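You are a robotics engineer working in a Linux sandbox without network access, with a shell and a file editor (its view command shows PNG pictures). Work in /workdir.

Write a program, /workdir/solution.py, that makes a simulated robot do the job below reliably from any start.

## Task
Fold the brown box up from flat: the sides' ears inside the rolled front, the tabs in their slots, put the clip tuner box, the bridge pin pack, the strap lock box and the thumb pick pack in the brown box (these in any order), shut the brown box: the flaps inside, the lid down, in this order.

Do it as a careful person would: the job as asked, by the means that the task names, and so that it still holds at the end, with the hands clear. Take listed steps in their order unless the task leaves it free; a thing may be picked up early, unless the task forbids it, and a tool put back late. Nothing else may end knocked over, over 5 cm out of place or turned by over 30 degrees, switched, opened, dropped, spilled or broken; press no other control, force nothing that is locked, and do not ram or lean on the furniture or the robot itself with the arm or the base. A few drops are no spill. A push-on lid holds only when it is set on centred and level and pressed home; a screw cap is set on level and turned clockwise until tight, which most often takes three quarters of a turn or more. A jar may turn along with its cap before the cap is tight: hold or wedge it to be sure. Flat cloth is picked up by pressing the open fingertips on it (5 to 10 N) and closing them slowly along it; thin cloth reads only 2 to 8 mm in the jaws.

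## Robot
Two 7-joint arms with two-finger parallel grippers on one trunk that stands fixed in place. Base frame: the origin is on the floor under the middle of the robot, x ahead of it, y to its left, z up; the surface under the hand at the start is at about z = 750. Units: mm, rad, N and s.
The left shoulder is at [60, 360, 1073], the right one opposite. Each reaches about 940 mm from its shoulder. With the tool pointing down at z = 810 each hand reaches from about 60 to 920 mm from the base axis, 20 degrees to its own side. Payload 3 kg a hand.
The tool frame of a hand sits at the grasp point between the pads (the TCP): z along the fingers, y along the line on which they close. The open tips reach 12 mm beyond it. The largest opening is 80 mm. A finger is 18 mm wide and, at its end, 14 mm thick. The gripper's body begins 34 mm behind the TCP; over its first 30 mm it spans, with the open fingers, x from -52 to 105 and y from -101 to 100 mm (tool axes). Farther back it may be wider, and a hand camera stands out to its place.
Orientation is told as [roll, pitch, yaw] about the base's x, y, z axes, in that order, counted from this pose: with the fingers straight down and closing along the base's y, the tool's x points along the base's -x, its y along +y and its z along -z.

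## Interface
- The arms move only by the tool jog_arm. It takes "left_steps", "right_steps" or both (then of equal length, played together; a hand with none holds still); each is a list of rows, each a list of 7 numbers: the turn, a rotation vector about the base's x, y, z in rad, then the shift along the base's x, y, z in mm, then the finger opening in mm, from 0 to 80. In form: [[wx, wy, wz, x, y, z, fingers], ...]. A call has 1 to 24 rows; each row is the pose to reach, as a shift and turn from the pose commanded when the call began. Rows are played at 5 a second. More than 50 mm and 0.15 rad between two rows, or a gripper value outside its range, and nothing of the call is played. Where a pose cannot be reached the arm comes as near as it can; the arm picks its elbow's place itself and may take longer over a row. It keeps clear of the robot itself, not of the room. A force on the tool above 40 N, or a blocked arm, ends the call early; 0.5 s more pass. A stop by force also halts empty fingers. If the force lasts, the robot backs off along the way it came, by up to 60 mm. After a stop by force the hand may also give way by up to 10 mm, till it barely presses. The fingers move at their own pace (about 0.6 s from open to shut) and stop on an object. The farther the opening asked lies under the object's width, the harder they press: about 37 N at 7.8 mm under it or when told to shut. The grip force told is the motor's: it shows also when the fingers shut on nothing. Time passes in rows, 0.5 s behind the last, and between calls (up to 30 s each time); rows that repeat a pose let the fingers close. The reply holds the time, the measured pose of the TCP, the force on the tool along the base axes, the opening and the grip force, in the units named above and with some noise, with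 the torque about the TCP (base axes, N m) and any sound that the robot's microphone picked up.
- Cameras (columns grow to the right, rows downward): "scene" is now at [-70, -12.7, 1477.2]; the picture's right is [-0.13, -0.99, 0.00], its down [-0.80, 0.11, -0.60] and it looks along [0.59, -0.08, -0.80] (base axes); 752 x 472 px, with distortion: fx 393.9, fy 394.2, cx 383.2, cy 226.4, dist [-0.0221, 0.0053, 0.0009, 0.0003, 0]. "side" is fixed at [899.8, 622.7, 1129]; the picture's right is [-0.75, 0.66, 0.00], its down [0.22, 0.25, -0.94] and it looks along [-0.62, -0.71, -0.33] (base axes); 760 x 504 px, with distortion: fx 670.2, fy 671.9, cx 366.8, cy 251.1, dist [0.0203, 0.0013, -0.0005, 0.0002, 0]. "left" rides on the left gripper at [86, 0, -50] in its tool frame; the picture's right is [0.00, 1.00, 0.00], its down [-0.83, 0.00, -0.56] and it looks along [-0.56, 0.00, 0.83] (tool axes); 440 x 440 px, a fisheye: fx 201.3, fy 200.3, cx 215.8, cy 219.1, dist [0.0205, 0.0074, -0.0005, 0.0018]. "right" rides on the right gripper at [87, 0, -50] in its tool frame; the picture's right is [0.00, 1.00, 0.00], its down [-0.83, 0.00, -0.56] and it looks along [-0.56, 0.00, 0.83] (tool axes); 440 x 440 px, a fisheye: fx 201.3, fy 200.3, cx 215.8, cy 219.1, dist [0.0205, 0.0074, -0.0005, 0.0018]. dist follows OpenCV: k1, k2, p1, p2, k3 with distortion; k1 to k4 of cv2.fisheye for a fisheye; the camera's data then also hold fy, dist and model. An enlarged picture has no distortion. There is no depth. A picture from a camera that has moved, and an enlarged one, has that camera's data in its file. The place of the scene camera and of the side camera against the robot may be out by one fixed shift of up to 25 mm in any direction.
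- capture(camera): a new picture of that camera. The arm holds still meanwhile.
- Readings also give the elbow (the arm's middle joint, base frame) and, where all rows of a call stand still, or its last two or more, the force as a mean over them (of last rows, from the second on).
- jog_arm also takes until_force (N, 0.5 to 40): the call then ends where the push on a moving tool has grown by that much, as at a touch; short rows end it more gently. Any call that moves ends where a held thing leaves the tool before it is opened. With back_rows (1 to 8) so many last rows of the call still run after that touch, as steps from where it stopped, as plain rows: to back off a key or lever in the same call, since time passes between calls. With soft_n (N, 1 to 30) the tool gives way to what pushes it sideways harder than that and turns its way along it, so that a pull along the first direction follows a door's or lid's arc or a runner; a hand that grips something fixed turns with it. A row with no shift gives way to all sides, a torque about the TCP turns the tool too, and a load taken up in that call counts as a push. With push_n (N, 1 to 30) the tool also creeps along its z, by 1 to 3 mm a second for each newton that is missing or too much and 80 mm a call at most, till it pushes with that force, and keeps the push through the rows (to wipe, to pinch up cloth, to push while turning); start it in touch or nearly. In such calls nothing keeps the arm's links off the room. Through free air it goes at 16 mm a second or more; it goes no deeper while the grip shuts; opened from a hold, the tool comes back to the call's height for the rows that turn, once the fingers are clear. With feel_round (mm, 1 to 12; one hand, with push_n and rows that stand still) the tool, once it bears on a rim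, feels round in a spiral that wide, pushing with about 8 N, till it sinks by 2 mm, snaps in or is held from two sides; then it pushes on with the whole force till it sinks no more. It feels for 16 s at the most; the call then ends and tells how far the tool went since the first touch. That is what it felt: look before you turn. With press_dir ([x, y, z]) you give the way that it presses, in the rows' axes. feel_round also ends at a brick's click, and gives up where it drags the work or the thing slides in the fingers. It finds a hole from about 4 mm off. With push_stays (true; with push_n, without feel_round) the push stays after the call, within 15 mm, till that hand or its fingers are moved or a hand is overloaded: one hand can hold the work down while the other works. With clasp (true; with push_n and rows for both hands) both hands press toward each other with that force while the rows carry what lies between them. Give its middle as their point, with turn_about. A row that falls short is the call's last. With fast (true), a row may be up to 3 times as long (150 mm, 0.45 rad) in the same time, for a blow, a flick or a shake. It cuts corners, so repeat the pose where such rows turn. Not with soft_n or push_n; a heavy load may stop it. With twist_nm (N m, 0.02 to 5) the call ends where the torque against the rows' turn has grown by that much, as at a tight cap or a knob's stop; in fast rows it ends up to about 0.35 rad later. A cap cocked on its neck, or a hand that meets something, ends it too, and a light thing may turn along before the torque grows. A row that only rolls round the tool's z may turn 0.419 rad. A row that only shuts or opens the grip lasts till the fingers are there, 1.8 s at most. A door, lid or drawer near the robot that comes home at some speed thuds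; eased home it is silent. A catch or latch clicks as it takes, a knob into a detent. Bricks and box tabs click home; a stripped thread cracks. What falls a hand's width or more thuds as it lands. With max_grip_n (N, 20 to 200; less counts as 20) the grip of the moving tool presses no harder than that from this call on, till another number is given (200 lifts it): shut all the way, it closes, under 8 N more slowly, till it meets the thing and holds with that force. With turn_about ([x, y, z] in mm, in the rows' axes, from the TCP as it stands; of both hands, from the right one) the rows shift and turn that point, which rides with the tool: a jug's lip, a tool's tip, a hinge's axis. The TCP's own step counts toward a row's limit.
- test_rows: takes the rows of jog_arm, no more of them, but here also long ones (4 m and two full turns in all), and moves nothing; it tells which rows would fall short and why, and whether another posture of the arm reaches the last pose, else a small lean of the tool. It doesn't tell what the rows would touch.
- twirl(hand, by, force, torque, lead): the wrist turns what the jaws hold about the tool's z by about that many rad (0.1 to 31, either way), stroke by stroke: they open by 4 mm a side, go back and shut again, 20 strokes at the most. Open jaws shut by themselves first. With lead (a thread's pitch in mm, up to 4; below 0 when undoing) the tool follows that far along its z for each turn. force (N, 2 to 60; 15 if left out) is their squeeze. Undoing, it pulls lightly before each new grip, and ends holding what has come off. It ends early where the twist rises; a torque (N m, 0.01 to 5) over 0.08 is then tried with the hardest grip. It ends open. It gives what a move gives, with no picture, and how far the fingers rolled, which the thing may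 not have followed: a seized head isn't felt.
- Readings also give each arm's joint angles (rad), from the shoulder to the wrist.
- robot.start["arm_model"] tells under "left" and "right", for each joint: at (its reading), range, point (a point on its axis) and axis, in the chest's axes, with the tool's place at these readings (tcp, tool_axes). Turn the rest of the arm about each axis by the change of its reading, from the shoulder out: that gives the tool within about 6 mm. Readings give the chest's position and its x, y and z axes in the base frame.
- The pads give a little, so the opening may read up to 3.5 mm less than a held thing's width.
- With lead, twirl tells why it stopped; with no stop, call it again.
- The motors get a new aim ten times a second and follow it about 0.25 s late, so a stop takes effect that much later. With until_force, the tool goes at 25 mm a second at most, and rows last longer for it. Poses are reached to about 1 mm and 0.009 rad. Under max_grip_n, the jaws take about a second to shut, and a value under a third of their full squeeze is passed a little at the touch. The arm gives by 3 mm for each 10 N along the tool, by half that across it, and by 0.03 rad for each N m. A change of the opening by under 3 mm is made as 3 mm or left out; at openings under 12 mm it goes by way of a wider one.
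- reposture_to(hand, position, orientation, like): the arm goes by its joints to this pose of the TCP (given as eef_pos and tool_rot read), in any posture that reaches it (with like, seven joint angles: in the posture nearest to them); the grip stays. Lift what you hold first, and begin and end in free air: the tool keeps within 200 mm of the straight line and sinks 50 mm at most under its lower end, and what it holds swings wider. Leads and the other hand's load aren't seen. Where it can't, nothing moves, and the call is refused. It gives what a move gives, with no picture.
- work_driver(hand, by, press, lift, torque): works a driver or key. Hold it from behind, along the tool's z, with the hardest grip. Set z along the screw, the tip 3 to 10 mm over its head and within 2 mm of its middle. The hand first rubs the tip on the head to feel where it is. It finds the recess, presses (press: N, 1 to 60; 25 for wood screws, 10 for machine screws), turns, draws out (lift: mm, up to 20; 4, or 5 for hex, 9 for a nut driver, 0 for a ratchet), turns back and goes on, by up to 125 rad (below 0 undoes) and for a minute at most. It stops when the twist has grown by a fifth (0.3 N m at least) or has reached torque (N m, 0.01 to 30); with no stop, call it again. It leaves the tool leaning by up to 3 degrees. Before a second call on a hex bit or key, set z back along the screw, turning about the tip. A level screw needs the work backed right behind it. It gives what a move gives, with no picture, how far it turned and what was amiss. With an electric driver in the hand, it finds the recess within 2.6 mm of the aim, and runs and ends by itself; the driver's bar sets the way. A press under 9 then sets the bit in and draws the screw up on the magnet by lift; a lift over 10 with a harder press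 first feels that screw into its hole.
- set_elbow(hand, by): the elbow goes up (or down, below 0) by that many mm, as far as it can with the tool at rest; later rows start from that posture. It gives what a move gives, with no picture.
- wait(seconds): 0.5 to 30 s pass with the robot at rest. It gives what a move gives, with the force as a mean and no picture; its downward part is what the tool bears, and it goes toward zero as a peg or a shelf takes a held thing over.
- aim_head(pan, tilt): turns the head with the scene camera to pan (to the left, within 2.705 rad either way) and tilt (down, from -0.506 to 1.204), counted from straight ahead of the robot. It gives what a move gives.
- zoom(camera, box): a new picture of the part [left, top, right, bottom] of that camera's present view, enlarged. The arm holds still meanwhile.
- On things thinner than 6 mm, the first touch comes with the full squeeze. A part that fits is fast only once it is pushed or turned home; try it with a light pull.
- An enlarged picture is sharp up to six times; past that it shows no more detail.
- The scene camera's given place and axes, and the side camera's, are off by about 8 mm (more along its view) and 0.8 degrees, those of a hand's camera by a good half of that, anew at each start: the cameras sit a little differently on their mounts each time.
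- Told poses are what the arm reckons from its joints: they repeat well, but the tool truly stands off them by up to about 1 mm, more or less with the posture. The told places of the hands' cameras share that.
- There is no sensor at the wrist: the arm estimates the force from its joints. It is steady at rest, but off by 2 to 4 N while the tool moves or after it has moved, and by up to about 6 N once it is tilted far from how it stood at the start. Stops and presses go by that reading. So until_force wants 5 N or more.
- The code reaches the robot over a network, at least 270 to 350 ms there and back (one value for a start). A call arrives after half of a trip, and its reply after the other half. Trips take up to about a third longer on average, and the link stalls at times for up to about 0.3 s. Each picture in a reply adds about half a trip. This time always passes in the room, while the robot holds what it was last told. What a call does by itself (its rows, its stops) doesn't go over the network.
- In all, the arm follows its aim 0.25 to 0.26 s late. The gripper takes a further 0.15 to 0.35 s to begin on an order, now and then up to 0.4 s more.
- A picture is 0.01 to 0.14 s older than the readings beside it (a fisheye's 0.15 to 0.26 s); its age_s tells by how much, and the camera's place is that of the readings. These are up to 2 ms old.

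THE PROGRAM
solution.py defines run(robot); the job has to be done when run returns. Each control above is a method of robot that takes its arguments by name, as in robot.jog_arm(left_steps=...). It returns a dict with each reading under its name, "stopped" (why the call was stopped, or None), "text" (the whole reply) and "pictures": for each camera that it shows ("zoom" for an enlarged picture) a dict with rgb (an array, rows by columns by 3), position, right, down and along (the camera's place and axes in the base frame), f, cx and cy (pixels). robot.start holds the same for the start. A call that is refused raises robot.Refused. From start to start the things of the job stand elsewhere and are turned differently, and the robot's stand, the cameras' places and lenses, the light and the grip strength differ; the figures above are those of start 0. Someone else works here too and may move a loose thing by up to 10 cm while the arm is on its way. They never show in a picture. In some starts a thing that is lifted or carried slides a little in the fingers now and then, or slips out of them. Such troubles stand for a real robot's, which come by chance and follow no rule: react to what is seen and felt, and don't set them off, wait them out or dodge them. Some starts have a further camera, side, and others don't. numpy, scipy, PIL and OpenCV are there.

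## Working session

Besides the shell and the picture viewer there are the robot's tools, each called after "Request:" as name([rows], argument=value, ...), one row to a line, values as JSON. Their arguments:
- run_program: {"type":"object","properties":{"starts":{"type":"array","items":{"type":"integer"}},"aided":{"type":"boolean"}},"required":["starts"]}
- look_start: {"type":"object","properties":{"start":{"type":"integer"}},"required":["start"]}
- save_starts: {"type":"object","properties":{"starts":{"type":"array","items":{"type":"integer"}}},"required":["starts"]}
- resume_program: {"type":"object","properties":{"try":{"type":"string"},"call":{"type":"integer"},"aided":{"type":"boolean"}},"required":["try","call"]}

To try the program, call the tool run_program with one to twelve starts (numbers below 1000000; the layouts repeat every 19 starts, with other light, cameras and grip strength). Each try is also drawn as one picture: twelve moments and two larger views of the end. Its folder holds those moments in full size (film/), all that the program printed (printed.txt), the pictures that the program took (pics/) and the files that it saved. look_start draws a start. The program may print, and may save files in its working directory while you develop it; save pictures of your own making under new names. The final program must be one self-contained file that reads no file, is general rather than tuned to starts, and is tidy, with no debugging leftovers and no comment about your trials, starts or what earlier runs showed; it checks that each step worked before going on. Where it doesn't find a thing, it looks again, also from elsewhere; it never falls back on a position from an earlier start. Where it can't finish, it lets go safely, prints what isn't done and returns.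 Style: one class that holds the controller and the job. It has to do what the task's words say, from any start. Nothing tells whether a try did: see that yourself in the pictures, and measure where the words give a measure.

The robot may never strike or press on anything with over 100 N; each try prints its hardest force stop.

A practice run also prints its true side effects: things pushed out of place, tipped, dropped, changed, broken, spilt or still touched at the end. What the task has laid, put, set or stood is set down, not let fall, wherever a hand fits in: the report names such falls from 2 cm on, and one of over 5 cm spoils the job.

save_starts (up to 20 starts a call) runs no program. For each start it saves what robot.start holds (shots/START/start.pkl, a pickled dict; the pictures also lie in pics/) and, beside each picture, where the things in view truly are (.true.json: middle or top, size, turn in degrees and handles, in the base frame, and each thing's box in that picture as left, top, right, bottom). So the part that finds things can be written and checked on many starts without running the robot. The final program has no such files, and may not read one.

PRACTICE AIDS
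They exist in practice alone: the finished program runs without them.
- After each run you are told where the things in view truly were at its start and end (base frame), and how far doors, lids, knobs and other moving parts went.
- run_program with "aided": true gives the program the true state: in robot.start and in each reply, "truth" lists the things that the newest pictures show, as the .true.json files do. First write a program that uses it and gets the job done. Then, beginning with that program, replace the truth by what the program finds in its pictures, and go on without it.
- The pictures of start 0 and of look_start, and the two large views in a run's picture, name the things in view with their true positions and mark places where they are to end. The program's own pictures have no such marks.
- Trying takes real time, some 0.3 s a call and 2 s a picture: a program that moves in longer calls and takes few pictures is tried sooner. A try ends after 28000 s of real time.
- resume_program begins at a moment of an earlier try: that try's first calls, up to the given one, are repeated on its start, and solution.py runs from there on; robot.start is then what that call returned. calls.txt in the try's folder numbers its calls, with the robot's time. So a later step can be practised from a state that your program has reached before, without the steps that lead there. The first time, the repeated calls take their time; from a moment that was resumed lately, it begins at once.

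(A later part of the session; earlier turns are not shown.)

View /tmp/v.png

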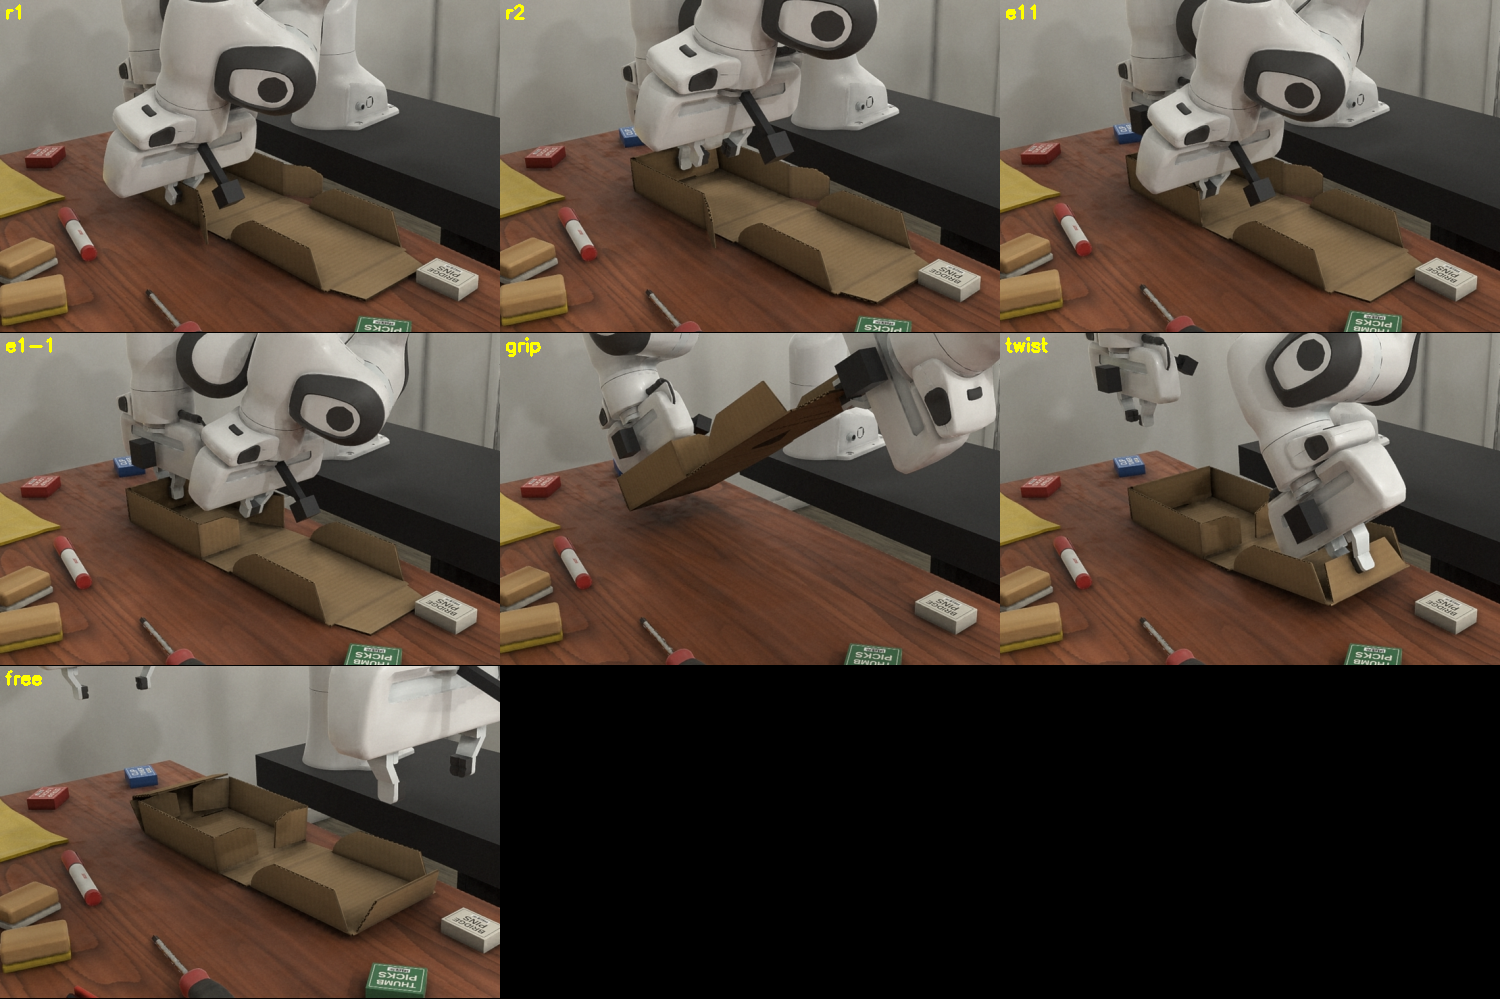

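```bash
cd /workdir/dev; ls; cat lib.py; cat mk.sh
```

```text
cam.py
e1.py
e10.py
e11.py
e2.py
e3.py
e4.py
e5.py
e6.py
e7.py
e8.py
e9.py
edge.py
edges.pkl
kin.py
lib.py
mk.sh
show.py
sizes.py
steps.py
steps_old.py
steps_v1.py
import numpy as np, cv2, json, pickle, glob
from scipy.spatial.transform import Rotation as Rot
R0=np.diag([-1.,1.,-1.])
def rv(v): return Rot.from_rotvec(np.asarray(v,float)).as_matrix()
def rx(d): return rv([np.radians(d),0,0])
def ry(d): return rv([0,np.radians(d),0])
def rz(d): return rv([0,0,np.radians(d)])
def lg(R): return Rot.from_matrix(R).as_rotvec()
def A(*a): return np.array(a,float)
def project(c,P):
    d=np.asarray(P,float)-c['position']
    x,y,z=d@c['right'],d@c['down'],d@c['along']
    m=c.get('model')
    if m=='fisheye':
        r=np.hypot(x,y)+1e-9;t=np.arctan2(r,z);k=c['dist'];t2=t*t
        s=t*(1+t2*(k[0]+t2*(k[1]+t2*(k[2]+t2*k[3]))))/r
        u,v=x*s,y*s
    else:
        u,v=x/z,y/z
        if m=='radial':
            k1,k2,p1,p2,k3=c['dist'];r2=u*u+v*v;s=1+r2*(k1+r2*(k2+r2*k3))
            u,v=u*s+2*p1*u*v+p2*(r2+2*u*u),v*s+p1*(r2+2*v*v)+2*p2*u*v
    return np.stack([c['cx']+c['f']*u,c['cy']+c.get('fy',c['f'])*v],-1)
class Bot:
    strict=True;loose=True
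    def __init__(s,robot):
        s.r=robot;s.last=robot.start;s.f=open('log.txt','w');s.cmd={};s.w={};s.T={};s.n=0
        s.cams=dict(robot.start.get('pictures',{}))
        s.take(robot.start)
        if 'left_eef_pos' not in s.last: s.take(robot.wait(seconds=0.5))
        for h in('left','right'): s.sync(h);s.w[h]=s.last[h+'_width']
        s.hist={}
        if s.last['time_s']>0.6:
            key=(s.last['time_s'],*s.last['left_eef_pos'],*s.last['right_eef_pos'])
            for f in sorted(glob.glob('/workdir/runs/*/cmd.pkl'))[::-1]:
                H=pickle.load(open(f,'rb'));k=[k for k in H if np.abs(np.subtract(k,key)).max()<.6]
                if k: s.cmd,s.w,s.O,s.B,T,s.cams=H[k[-1]];s.T={**T,**s.T};s.log('resumed',f[-22:],k[-1][0]);break
            else: s.log('NO STATE')
    def mark(s,tag):
        s.wait(0.5);l=s.last;s.log('MARK',tag,'t',l['time_s'])
        cams={c:{**v,'rgb':np.zeros(v['rgb'].shape[:2]+(0,))} for c,v in s.cams.items() if c in('side','scene')}
        s.hist[(l['time_s'],*l['left_eef_pos'],*l['right_eef_pos'])]=(dict(s.cmd),dict(s.w),s.O,s.B,dict(s.T),cams);pickle.dump(s.hist,open('cmd.pkl','wb'))
    def log(s,*a):
        print(*[np.round(x,1) if isinstance(x,(np.ndarray,float)) else x for x in a],file=s.f,flush=True)
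    def take(s,r):
        if 'left_eef_pos' in r: s.last=r
        for t in r.get('truth') or []: s.T[t['name'].replace('brown box ','')]=t
        s.fresh=[t['name'].replace('brown box ','') for t in r.get('truth') or []]
        return r
    def meas(s,h):
        return np.array(s.last[h+'_eef_pos']),Rot.from_euler('xyz',s.last[h+'_tool_rot']).as_matrix()@R0
    def F(s,h): return np.array(s.last.get(h+'_mean force',s.last[h+'_ft_force']))
    def sync(s,h): s.cmd[h]=s.meas(h)
    def frame(s,org=None,yaw=None):
        if org is None:
            b=s.T['brown box'];org=b['centre'][:2];yaw=b['yaw']
            if 'lid flap' in s.T and abs(s.T['lid flap']['pivot'][2]-751)<2 and 'inner wall' in s.T and abs(s.T['inner wall']['pivot'][2]-751)<2:
                d=np.array(s.T['lid flap']['pivot'])-s.T['inner wall']['pivot'];yaw=np.degrees(np.arctan2(-d[0],d[1]))
        s.O=A(org[0],org[1],750);s.B=rz(yaw)
    def W(s,p,R): return s.O+s.B@p,s.B@R
    def inbox(s,h):
        p,R=s.meas(h);return s.B.T@(p-s.O),s.B.T@R
    def state(s,tag=''):
        o=[]
        for n in s.fresh:
            t=s.T[n]
            if 'now' in t and 'hex' not in n:
                o.append(f"{''.join(w[0] if w in('left','right') else w[:2] for w in n.split())}={t['now']:.0f}")
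                if 'ear' in n:
                    q=s.B.T@(np.array(t['pivot'])-s.O);pass
            
        b=s.T.get('brown box')
        if b: o.append(f"box{np.round(s.B.T@(np.array(b['centre'])-s.O))} y{b['yaw']} t{b['tilt']}")
        s.log('  S',tag,' '.join(o))
    def hand(s,h,tag=''):
        p,R=s.inbox(h);s.log('  H',tag,h,p,'w',s.last[h+'_width'],'F',s.B.T@s.F(h),'q56',s.last[h+'_joint angles'][4:6])
    def dense(s,h,path,v,om):
        """path: list of (p,R,w) in the base frame -> one pose per row"""
        p0,Ra=s.cmd[h];out=[]
        for p,R,w in path:
            d=lg(R@Ra.T);n=max(1,int(np.ceil(max(np.linalg.norm(p-p0)/v,np.linalg.norm(d)/om))))
            for i in range(1,n+1): out.append((p0+(p-p0)*i/n,rv(d*i/n)@Ra,w))
            p0,Ra=p,R
        return out
    def go(s,left=None,right=None,v=40,om=0.14,box=True,**kw):
        P={}
        for h,path in(('left',left),('right',right)):
            if path is None: continue
            if isinstance(path,tuple): path=[path]
            path=[(*(s.W(np.asarray(q[0],float),q[1]) if box else (np.asarray(q[0],float),q[1])),q[2] if len(q)>2 else s.w[h]) for q in path]
            P[h]=s.dense(h,path,v,om)
        N=max(map(len,P.values()))
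        for h in P: P[h]+=[P[h][-1]]*(N-len(P[h]))
        k=-24
        while (k:=k+24)<N:
            a={}
            for h in P:
                p0,Ra=s.cmd[h];a[h+'_steps']=[[*map(float,lg(R@Ra.T)),*map(float,p-p0),float(w)] for p,R,w in P[h][k:k+24]]
            r=s.take(s.r.jog_arm(**a,**kw));s.n+=1
            for h in P: q=P[h][k:k+24][-1];s.cmd[h]=q[:2];s.w[h]=q[2]
            extra=[l for l in r['text'].split('\n') if not l.startswith(('left_','right_','chest','head','time','left joints','right joints'))]+[f'{k_}:{v_}' for k_,v_ in r.items() if 'sound' in k_ and v_]
            extra=[l for l in extra if l!=r['stopped'] and not l.startswith('stops so far')]
            if extra or r['stopped']: s.log('  !',(r['stopped'] or '').split(';')[0][:110],extra or '')
            if r['stopped'] and 'held thing left' in r['stopped'] and s.loose:
                for h in P: s.sync(h)
                k+=int(r['stopped'].split('row ')[1].split()[0])-25;continue
            if r['stopped'] and 'passed its limit' in r['stopped']:
                for h in s.cmd: s.sync(h)
                if s.strict: raise SystemExit
            if r['stopped'] or 'push_n' in kw or 'soft_n' in kw or 'out of reach' in r['text']:
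                for h in P: s.sync(h)
            if 'out of reach' in r['text'] and s.strict: raise SystemExit
            if r['stopped']: return r['stopped']
    def wait(s,t=0.5): s.take(s.r.wait(seconds=t))
    def cap(s,c):
        r=s.take(s.r.capture(camera=c));s.cams[c]=r['pictures'][c];return s.cams[c]
    def look(s,c,p=(0,0,20),half=170,box=True,name=None):
        if c not in s.cams or c in('left','right'): s.cap(c)
        cam=s.cams[c];P=s.O+s.B@np.asarray(p,float) if box else np.asarray(p,float)
        u,v=project(cam,P);k=half*cam['f']/np.linalg.norm(P-cam['position']);H,W=cam['rgb'].shape[:2]
        r=s.take(s.r.zoom(camera=c,box=[int(max(0,u-k)),int(max(0,v-k*H/W)),int(min(W,u+k)),int(min(H,v+k*H/W))]))
        if name: cv2.imwrite(f'v_{name}.png',r['pictures']['zoom']['rgb'][:,:,::-1])
        return r['pictures']['zoom']
def tool(yaw=0,tilt=0,toward=0):
    """fingers down, turned by yaw about z; then the hand's body leaned by tilt toward the bearing 'toward'"""
    return rz(toward)@ry(tilt)@rz(-toward)@rz(yaw)@R0
def at(P,R,q,w):
    """pose that puts the tool's point q at P"""
    return (np.asarray(P,float)-R@np.asarray(q,float),R,w)
def pad(R,d,w):
    """tip edge of the pad of the finger that lies toward direction d"""
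    return A(0,np.sign(R[:,1]@np.asarray(d,float))*w/2,11.5)
def boxframe(b):
    t=b.T['brown box'];b.frame(t['centre'][:2],np.degrees(np.arctan2(b.B[1,0],b.B[0,0])))

def finger_pts(w,depth,which=(1,-1)):
    """corners of the fingers up to that depth from the tips (tool frame)"""
    P=[]
    for s_ in which:
        for d in np.linspace(0,depth,4):
            t=15.3+max(0,d-8)*10.7/38
            for x in(-8.8,8.8):
                P+=[(x,s_*w/2,12-d),(x,s_*(w/2+t),12-d)]
    return np.array(P)

def both(b,tag):
    b.state(tag);b.hand('left');b.hand('right')
def split(R,h):
    z=R[:,2];a=np.cross([0,0,-1],z);n=np.linalg.norm(a);t=a/n*np.arctan2(n,-z[2]) if n>1e-9 else a
    Y=rv(-t)@R@R0;y=np.degrees(np.arctan2(Y[1,0],Y[0,0]));lo=-115 if h=='right' else -245
    return (y-lo)%360+lo,t
def mv(b,left=None,right=None):
    P={}
    for h,path in(('left',left),('right',right)):
        if path is None: continue
        p0,Ra=b.cmd[h];out=[]
        for p,R,w in path:
            p,R=b.W(np.asarray(p,float),R);(y0,t0),(y1,t1)=split(Ra,h),split(R,h)
            n=int(np.ceil(max(1e-3,np.linalg.norm(p-p0)/80,(np.radians(abs(y1-y0))+np.linalg.norm(t1-t0))/.38)))
            out+=[(p0+(p-p0)*k,rv(t0+(t1-t0)*k)@rz(y0+(y1-y0)*k)@R0,w) for k in np.arange(1,n+1)/n]
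            if len(path)>1: out.append(out[-1])
            p0,Ra=p,R
        P[h]=out
    b.go(**P,v=140,om=0.44,fast=True,box=False)
    for h in P: b.sync(h)

def run(robot):
    b=Bot(robot)
    try: main(b)
    except SystemExit: both(b,'ABORT');b.look('side',(0,0,40),220,name='abort')
def test(b,box=True,**P):
    a={};N=max(map(len,P.values()))
    for h,path in P.items():
        p0,Ra=b.cmd[h];rows=[]
        for p,R,w in path+[path[-1]]*(N-len(path)):
            if box: p,R=b.W(np.asarray(p,float),R)
            rows.append([*map(float,lg(R@Ra.T)),*map(float,p-p0),float(w)])
        a[h+'_steps']=rows
    try: return b.r.test_rows(**a)['text']
    except b.r.Refused as e: return 'REFUSED '+str(e)
#!/bin/bash
cat /workdir/dev/lib.py /workdir/dev/steps.py /workdir/dev/$1 > /workdir/solution.py
```

```bash
cd /workdir/dev; cat steps.py; cat e10.py; cat show.py
```

```text
OTHER={'left':'right','right':'left'}
EX,EY,EZ=np.eye(3)
NEAR,FAR,FRONT,BACK=180,0,-90,90      # bearings in the box frame
def dirn(a): return A(np.cos(np.radians(a)),np.sin(np.radians(a)),0)
def facing(out,lean): return tool(out+180,lean,out)   # camera and lean toward 'out', fingers spread across it
def lift(b,h,dz,v=40):
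    p,R=b.cmd[h];b.go(**{h:[(p+A(0,0,dz),R,b.w[h])]},box=False,v=v)
def tip(p,out,lean,w):
    """pose whose lowest tip edge is at height p[2], tip middle over p"""
    R=facing(out,lean);return at(A(*p)+EZ*7*np.sin(np.radians(lean)),R,(0,0,12),w)
def touch(hinge,out,a,d,lean,w,h=14,bite=3.5,floor=1.5,flip=False):
    """fingers against the outer face of a panel that stands at elevation a"""
    o=dirn(out);c,s=np.cos(np.radians(a)),np.sin(np.radians(a));cl,sl=np.cos(np.radians(lean)),np.sin(np.radians(lean))
    u,n,f,t=c*o+s*EZ,s*o-c*EZ,sl*o+cl*EZ,cl*o-sl*EZ
    if a<90-lean: C=A(*hinge)+d*u+1.4*n-h*f-bite*o/cl
    else: C=A(*hinge)+(d-h)*u+(1.4-bite+max(0,-15*t@n))*n
    if floor is not None: C=C+f*max(0,floor-(C+16*t)[2])/cl
    return at(C,tool(out,lean,out),(8.8,0,12),w) if flip else at(C,facing(out,lean),(-8.8,0,12),w)
def up(q,dz,dxy=(0,0)): return (q[0]+A(*dxy,dz),q[1],q[2])
def pin(b,h,p,out,lean,w,n=24,z=2.8,also=None):
    P={h:[tip((*p,z+k),out,lean,w) for k in(12,4,1,-n*.15,-n*.3,-n*.3)]}
    if also: P.update(also)
    b.go(**P,v=25)
def pinpose(p,out,lean,w,z): return tip((*p,z),out,lean,w)
def arc(a0,a1,step=13): return np.linspace(a0,a1,int(np.ceil(abs(a1-a0)/step))+1)
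def ang(b,n): return b.T[n]['now']
def seek(b,c='side',p=(0,60,30),half=330,name=None):
    b.look(c,p,half,name=name);t=b.T['brown box']
    a=b.T['front wall']['axis'] if 'front wall' in b.fresh else b.T['back wall']['axis'] if 'back wall' in b.fresh else None
    yaw=t['yaw'] if a is None else (np.degrees(np.arctan2(a[1],a[0]))+90)%180-90
    b.state(name or '');b.frame(t['centre'][:2],yaw)
HX,SD,WX,WD=68.6,49.4,64.5,40.5
def cs(a): return np.cos(np.radians(a)),np.sin(np.radians(a))
SIDE={'left':1,'right':-1}
def upright(b,h,R): return rz(split(b.B@R,h)[0])@R0
def homepose(h): return tip((40,390,180),BACK,0,80) if h=='left' else tip((40,-190,180),FRONT,0,80)
def route(b,h,q):
    """home -> q"""
    p,R,w=q;H=homepose(h);U=b.B.T@upright(b,h,R);z=max(p[2],120)
    if h=='right': k=.6;return [(A(H[0][0]+(p[0]-H[0][0])*k,H[0][1]+(p[1]-H[0][1])*k,z+20),U,w),q]
    return [(A(p[0]+25*np.sign(p[0]),min(p[1]+170,H[0][1]),z+20),U,w),q]
def joints(b,t): b.log('  J',t,b.last['time_s'],*[' '.join(f'{x:.1f}' for x in b.last[h+'_joint angles'])+' |' for h in('left','right')])
def enter(b,**Q):
    P={h:route(b,h,q) for h,q in Q.items()}
    if len(P)>1: mv(b,left=P['left'][:1],right=P['right']);mv(b,left=P['left'][1:])
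    else: mv(b,**P)
    joints(b,'enter')
def home(b,hands=('left','right')):
    P={}
    for h in hands:
        p,R=b.cmd[h];p,R=b.B.T@(p-b.O),b.B.T@R;p=A(p[0],p[1],max(p[2],100));P[h]=route(b,h,(p,R,b.w[h]))[::-1]+[homepose(h)]
    if len(P)>1: mv(b,left=P['left'][:2],right=P['right'][:1]);mv(b,left=P['left'][2:],right=P['right'][1:])
    else: mv(b,**P)
    joints(b,'home')
def near_side(b,rep):
    y=np.clip(-80-b.O[1],-60,60);H=(-HX,y,1.4)
    def N(a,bite=3.5): return touch(H,NEAR,a,SD,25,0,bite=bite,floor=None)
    P=(10,min(y+30,50))
    enter(b,left=pinpose(P,FAR,16,80,45),right=up(N(0,-10),60))
    pin(b,'left',P,FAR,16,80,also={'right':[up(N(0,-10),25),N(0,-10)]})
    b.go(right=[N(0,-3),N(0,1)]+[N(a) for a in(4,*arc(13,88),88)],v=28);rep('n')
    b.go(right=[N(a,0) for a in(75,60,45)]+[N(38,-8)],v=40);lift(b,'left',70)
def inward(b,dx,rep):
    a=ang(b,'left side');H=(-HX,70,1.4)
    def N(bite): return touch(H,NEAR,a,SD,25,80,bite=bite)
    b.go(right=[N(-8)]*3,v=30);b.go(right=[N(0),up(N(0),0,(dx,0)),up(N(0),0,(dx-26,0))],v=12);home(b)
def tilt(b,s,ax,ypin,wpin,leanpin,rep,top=50,y=60,tag='z'):
    """s=+1: hook the near wall, tilt about x=+ax"""
    a=ang(b,'left side' if s>0 else 'right side');out,po=(NEAR,FAR) if s>0 else (FAR,NEAR);P=(s*(ax+13),ypin);L=HX+ax
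    def Z(al,bite=2,give=10): c,n=cs(al);return touch((s*(ax-L*c),y,1.4+L*n),out,a+al+give,SD,25+.35*al,0,h=40,bite=bite,flip=s<0)
    enter(b,left=pinpose(P,po,leanpin,wpin,70),right=up(Z(0,-28,0),60))
    pin(b,'left',P,po,leanpin,wpin,also={'right':[up(Z(0,-26,0),10),Z(0,-10,0)]})
    b.go(right=[Z(0,0,6),Z(0,3,22),Z(3,3,18)]+[Z(k) for k in(*arc(8,top,8),top)],v=30);rep(tag)
    b.go(right=[Z(k,0,3) for k in arc(top-10,15,10)]+[Z(10,-15,0),Z(0,-26,0)],v=45)
    lift(b,'left',24,6);home(b)
def pairpose(hx,d,y,w,st,a,h,lean,bite):
    return {'right':touch((-hx,y-st,1.4),NEAR,a,d,lean,w,h=h,bite=bite),'left':touch((hx,y+st,1.4),FAR,a,d,lean,w,h=h,bite=bite)}
def rows(L): return {h:[q[h] for q in L] for h in L[0]}
def fold(b,s,hx,d,y,w,a0,rep,first=False,top=95,tag='f',px=12,hold=1,zc=62,st=0,wp=80):
    """s=+1: the far panel"""
    hook,hand,out,po=('left','right',FAR,NEAR) if s>0 else ('right','left',NEAR,FAR);P=(-s*px,y+SIDE[hand]*st);y=y+SIDE[hook]*st;lp=18 if s>0 else 16
    def N(a,bite=3.5): return touch((s*hx,y,1.4),out,a,d,np.interp(a,(70,125),(14,20) if s>0 else (18,21)),w,h=np.interp(a,(100,150),(12,7)),bite=bite)
    Q={hook:up(N(a0,-14),zc-7),hand:pinpose(P,po,lp,wp,zc)}
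    if first: enter(b,**Q)
    else: mv(b,**{h:[q] for h,q in Q.items()})
    pin(b,hand,P,po,lp,wp,also={hook:[up(N(a0,-14),10),N(a0,-12)]})
    b.go(**{hook:[N(a0,-3),N(a0,1)]+[N(a) for a in arc(a0+6,top)]+[N(top)]*hold},v=28);rep(tag)
    rest=top*.52-4
    b.go(**{hook:[N(a,0) for a in arc(top-14,rest,17)]+[N(rest-4,-12)]},v=40)
    q=N(rest-4,-14);b.go(**{hook:[up(q,max(10,zc+14-q[0][2]))],hand:[pinpose(P,po,lp,wp,zc)]})
def slide(b,org,yaw):
    pts={'right':(65.5+15.3,-149.5-8.8,FRONT),'left':(56+15.3,334,BACK)}
    def q(h,d,z): x,y,o=pts[h];return tip((x+d,y-d*(h=='right'),z),o,0,0)
    mv(b,**{h:[q(h,8,60)] for h in pts});b.go(**{h:[q(h,8,15),q(h,8,4),q(h,8,-.8),q(h,8,-.8)] for h in pts},v=25)
    z={h:b.inbox(h)[0][2]-12+.9 for h in pts};b.log(z)
    b.go(**{h:[q(h,8,z[h]+1),q(h,8,z[h]),q(h,0,z[h])] for h in pts},v=5)
    b.frame(org,yaw);b.go(**{h:[q(h,0,z[h])] for h in pts},v=10,om=.05)
    b.go(**{h:[q(h,6,z[h]+3),q(h,6,60)] for h in pts},v=30)
def ears(b,f,rep,top=160,r=42,z=18,lean=14,held=False):
    """f=-1: front ears"""
    work,hand,out=('right','left',FRONT) if f<0 else ('left','right',BACK);P=(0,-f*120)
    def E(g,a,dz=0,off=0):
        c,s=cs(a);u=A(-g*s,f*c);n=A(g*c,f*s);C=A(g*68.6,f*88.2)+r*u+n*(1.4+off+15.3*abs(c)+8.5*abs(s))
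        return tip((*C,z+dz),out,lean,0)
    po=FAR if f<0 else FAR
    if held: mv(b,**{work:[E(1,-45,45,8)]});b.go(**{work:[E(1,-45,0,8)]},v=30)
    else:
        mv(b,**{work:[E(1,-45,70,8)],hand:[pinpose(P,po,0,80,120),pinpose(P,po,0,80,62)]});joints(b,'ears')
        pin(b,hand,P,po,0,80,also={work:[E(1,-45,20,8),E(1,-45,0,8)]})
    for g in(1,-1):
        b.go(**{work:([E(g,-45,45,8),E(g,-45,0,8)] if g<0 else [])+[E(g,a) for a in arc(-45,top,20)]+[E(g,top)]*5},v=32);rep(f'e{f}{g}')
        b.go(**{work:[E(g,a) for a in(135,110,90)]+[E(g,80,10,3),E(g,80,45,3)]},v=32)
    if not held: b.go(**{hand:[pinpose(P,po,0,80,70)]})
YF,YB,YL,YP=-91.7,91.7,141.6,314.5
def turn(q,y,a,z=1.4):
    """pose q turned by a about the x axis through (y,z)"""
    c=A(0,y,z);return (c+rx(a)@(q[0]-c),rx(a)@q[1],q[2])
def wid(q,w): return (q[0],q[1],w)
def zfront(b,rep,g=1,top=49):
    G=(A(g*64.5,270,27),facing(BACK,24),0);P=(0,-122)
    def Z(t): k=min(1,t/20);return turn(turn(G,YB,1*k),YF,t)
    mv(b,left=[wid(up(G,50),30)],right=[pinpose(P,FRONT,22,40,60)]);joints(b,'zf')
    pin(b,'right',P,FRONT,22,40,also={'left':[wid(up(G,10),30),wid(G,30)]})
    b.go(left=[G]*2)
    b.go(left=[Z(t) for t in(3,*arc(8,top,6))]+[Z(top)]*10,v=48);rep('zf')
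    b.go(left=[Z(t) for t in arc(top-6,17,6)],v=48)
    b.go(right=[pinpose(P,FRONT,22,40,z) for z in(3,30,70)],left=[Z(17)]*2+[Z(t) for t in(12,7,2,0)],v=40)
    b.go(left=[wid(G,30)]*2+[wid(up(G,60),30)])
def hold_side(b,g,also=None):
    G=(A(g*69.5,45,37),facing(BACK,20),0)
    mv(b,left=[wid(up(G,45),44)],**(also or {}));b.go(left=[wid(G,44)],v=25);b.go(left=[G]*2);return G
def front_up(b,a0,rep,x=0):
    def N(a,bite=4): return touch((x,YF,1.4),FRONT,a,105.3,np.interp(a,(50,90),(30,20)),0,h=14,bite=bite)
    def U(a,bite=3): return touch((x,-88.5,51.3),FRONT,a,52,np.interp(a,(110,170),(20,10)),0,h=np.interp(a,(140,190),(13,8)),bite=bite)
    G=hold_side(b,1,{'right':[up(N(a0,-14),30)]});joints(b,'fu')
    b.go(right=[N(a0,-14),N(a0,-3),N(a0,1)]+[N(a) for a in arc(a0+5,92,9)],v=28);rep('fu1')
    b.go(right=[U(a) for a in arc(110,200)]+[U(200)]*4,v=28);rep('fu2')
    b.go(right=[U(a,0) for a in(170,140,115)]+[N(a,0) for a in(85,70)]+[N(60,-10),up(N(60,-10),20,(0,-25))],v=40)
def roll(b,rep):
    def T(y,z,lean,w=44): return at((0,y,z),tool(0,lean,FRONT),(0,-w/2,12),w)
    mv(b,right=[T(-195,95,20)]);joints(b,'roll')
    b.go(right=[T(-195,50,25),T(-150,55,25),T(-115,48,25),T(-102,41,25),T(-94,35,23),T(-93.5,31,14),T(-93.5,28,7)],v=22);rep('r1')
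    p,R=b.inbox('left');b.go(left=[(p,R,30)]*2+[(p+A(0,0,45),R,30),(p+A(0,90,80),R,30)])
    def C(z,w): return (A(0,-71.5,z+12),tool(0),w)
    b.go(right=[C(29,44),C(29,26),C(20,26),C(20,14),C(20,0),C(20,0)],v=8);b.log(b.last['text']);rep('r2')
    b.O=b.O+b.B@A(0,16.8,0)

def flap(b,rep,pitch=30,top=120,yaw=0):
    G=(A(0,-88.3,32),tool(0),0)
    def box(q,t): return up(turn(q,-93,t,0),t*.6)
    def K(t,f,l=0,w=0,back=0): return box(turn(turn((A(0,YP+27+back,1.4),rx(-90)@tool(yaw),w),YP,f),YL,l),t)
    mv(b,left=[(A(0,330,330),tool(yaw,30,BACK),50),K(pitch,0,0,50,50)]);joints(b,'flap0')
    b.go(right=[box(G,t) for t in arc(0,pitch,7)],left=[K(pitch,0,0,50,50)],v=40)
    b.go(left=[K(pitch,0,0,50)],v=25);b.go(left=[K(pitch,0)]*2);rep('grip')
    k=np.linspace(0,1,9)[1:]
    b.go(right=[box(G,pitch*(1-u)) for u in k],left=[K(pitch*(1-u),70*u,8*u) for u in k],v=48)
    b.go(right=[wid(G,30)]*2+[wid(up(G,70),30),wid(up(G,100,(0,-80)),30)])
    b.go(left=[K(0,f,8) for f in arc(70,top,7)]+[K(0,top,8)]*8);rep('twist');joints(b,'twist')
    b.go(left=[K(0,f,8) for f in arc(top,62,7)]+[K(0,62,8,20)]*2+[K(0,62,8,20,60)])
def main(b):
    def rep(t): b.look('side',(0,100,70),330,name=t);both(b,t)
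    roll(b,rep);ears(b,1,rep,z=23,lean=22,held=True);b.mark('be')
    flap(b,rep);home(b);seek(b,name='free');b.mark('flap')
import sys,glob,os,cv2,numpy as np
d=sorted(glob.glob('/workdir/runs/*'))[-1] if len(sys.argv)<2 or sys.argv[1]=='-' else glob.glob(f'/workdir/runs/{sys.argv[1]}*')[0]
print(d);print(open(d+'/log.txt').read() if os.path.exists(d+'/log.txt') else '');C=open(d+'/calls.txt').read().strip().split('\n');print(C[-1]);print([l for l in C if 'wait' in l][-14:])
fs=sorted(glob.glob(d+'/v_*.png'),key=os.path.getmtime)
if len(sys.argv)>2: fs=[d+f'/v_{n}.png' for n in sys.argv[2].split(',')]
if fs:
    n=len(fs);c=1 if n==1 else 2 if n<=4 else 3 if n<=9 else 4;w=min(760,1500//c);h=w*2//3;ims=[]
    for f in fs:
        im=cv2.imread(f);k=min(w/im.shape[1],h/im.shape[0]);im=cv2.resize(im,None,fx=k,fy=k,interpolation=cv2.INTER_AREA);o=np.zeros((h,w,3),np.uint8);o[:im.shape[0],:im.shape[1]]=im[:h,:w]
        cv2.putText(o,os.path.basename(f)[2:-4],(5,18),0,.6,(0,255,255),2);ims.append(o)
    while len(ims)%c: ims.append(ims[0]*0)
    cv2.imwrite('/tmp/v.png',np.vstack([np.hstack(ims[i:i+c]) for i in range(0,len(ims),c)]))
```

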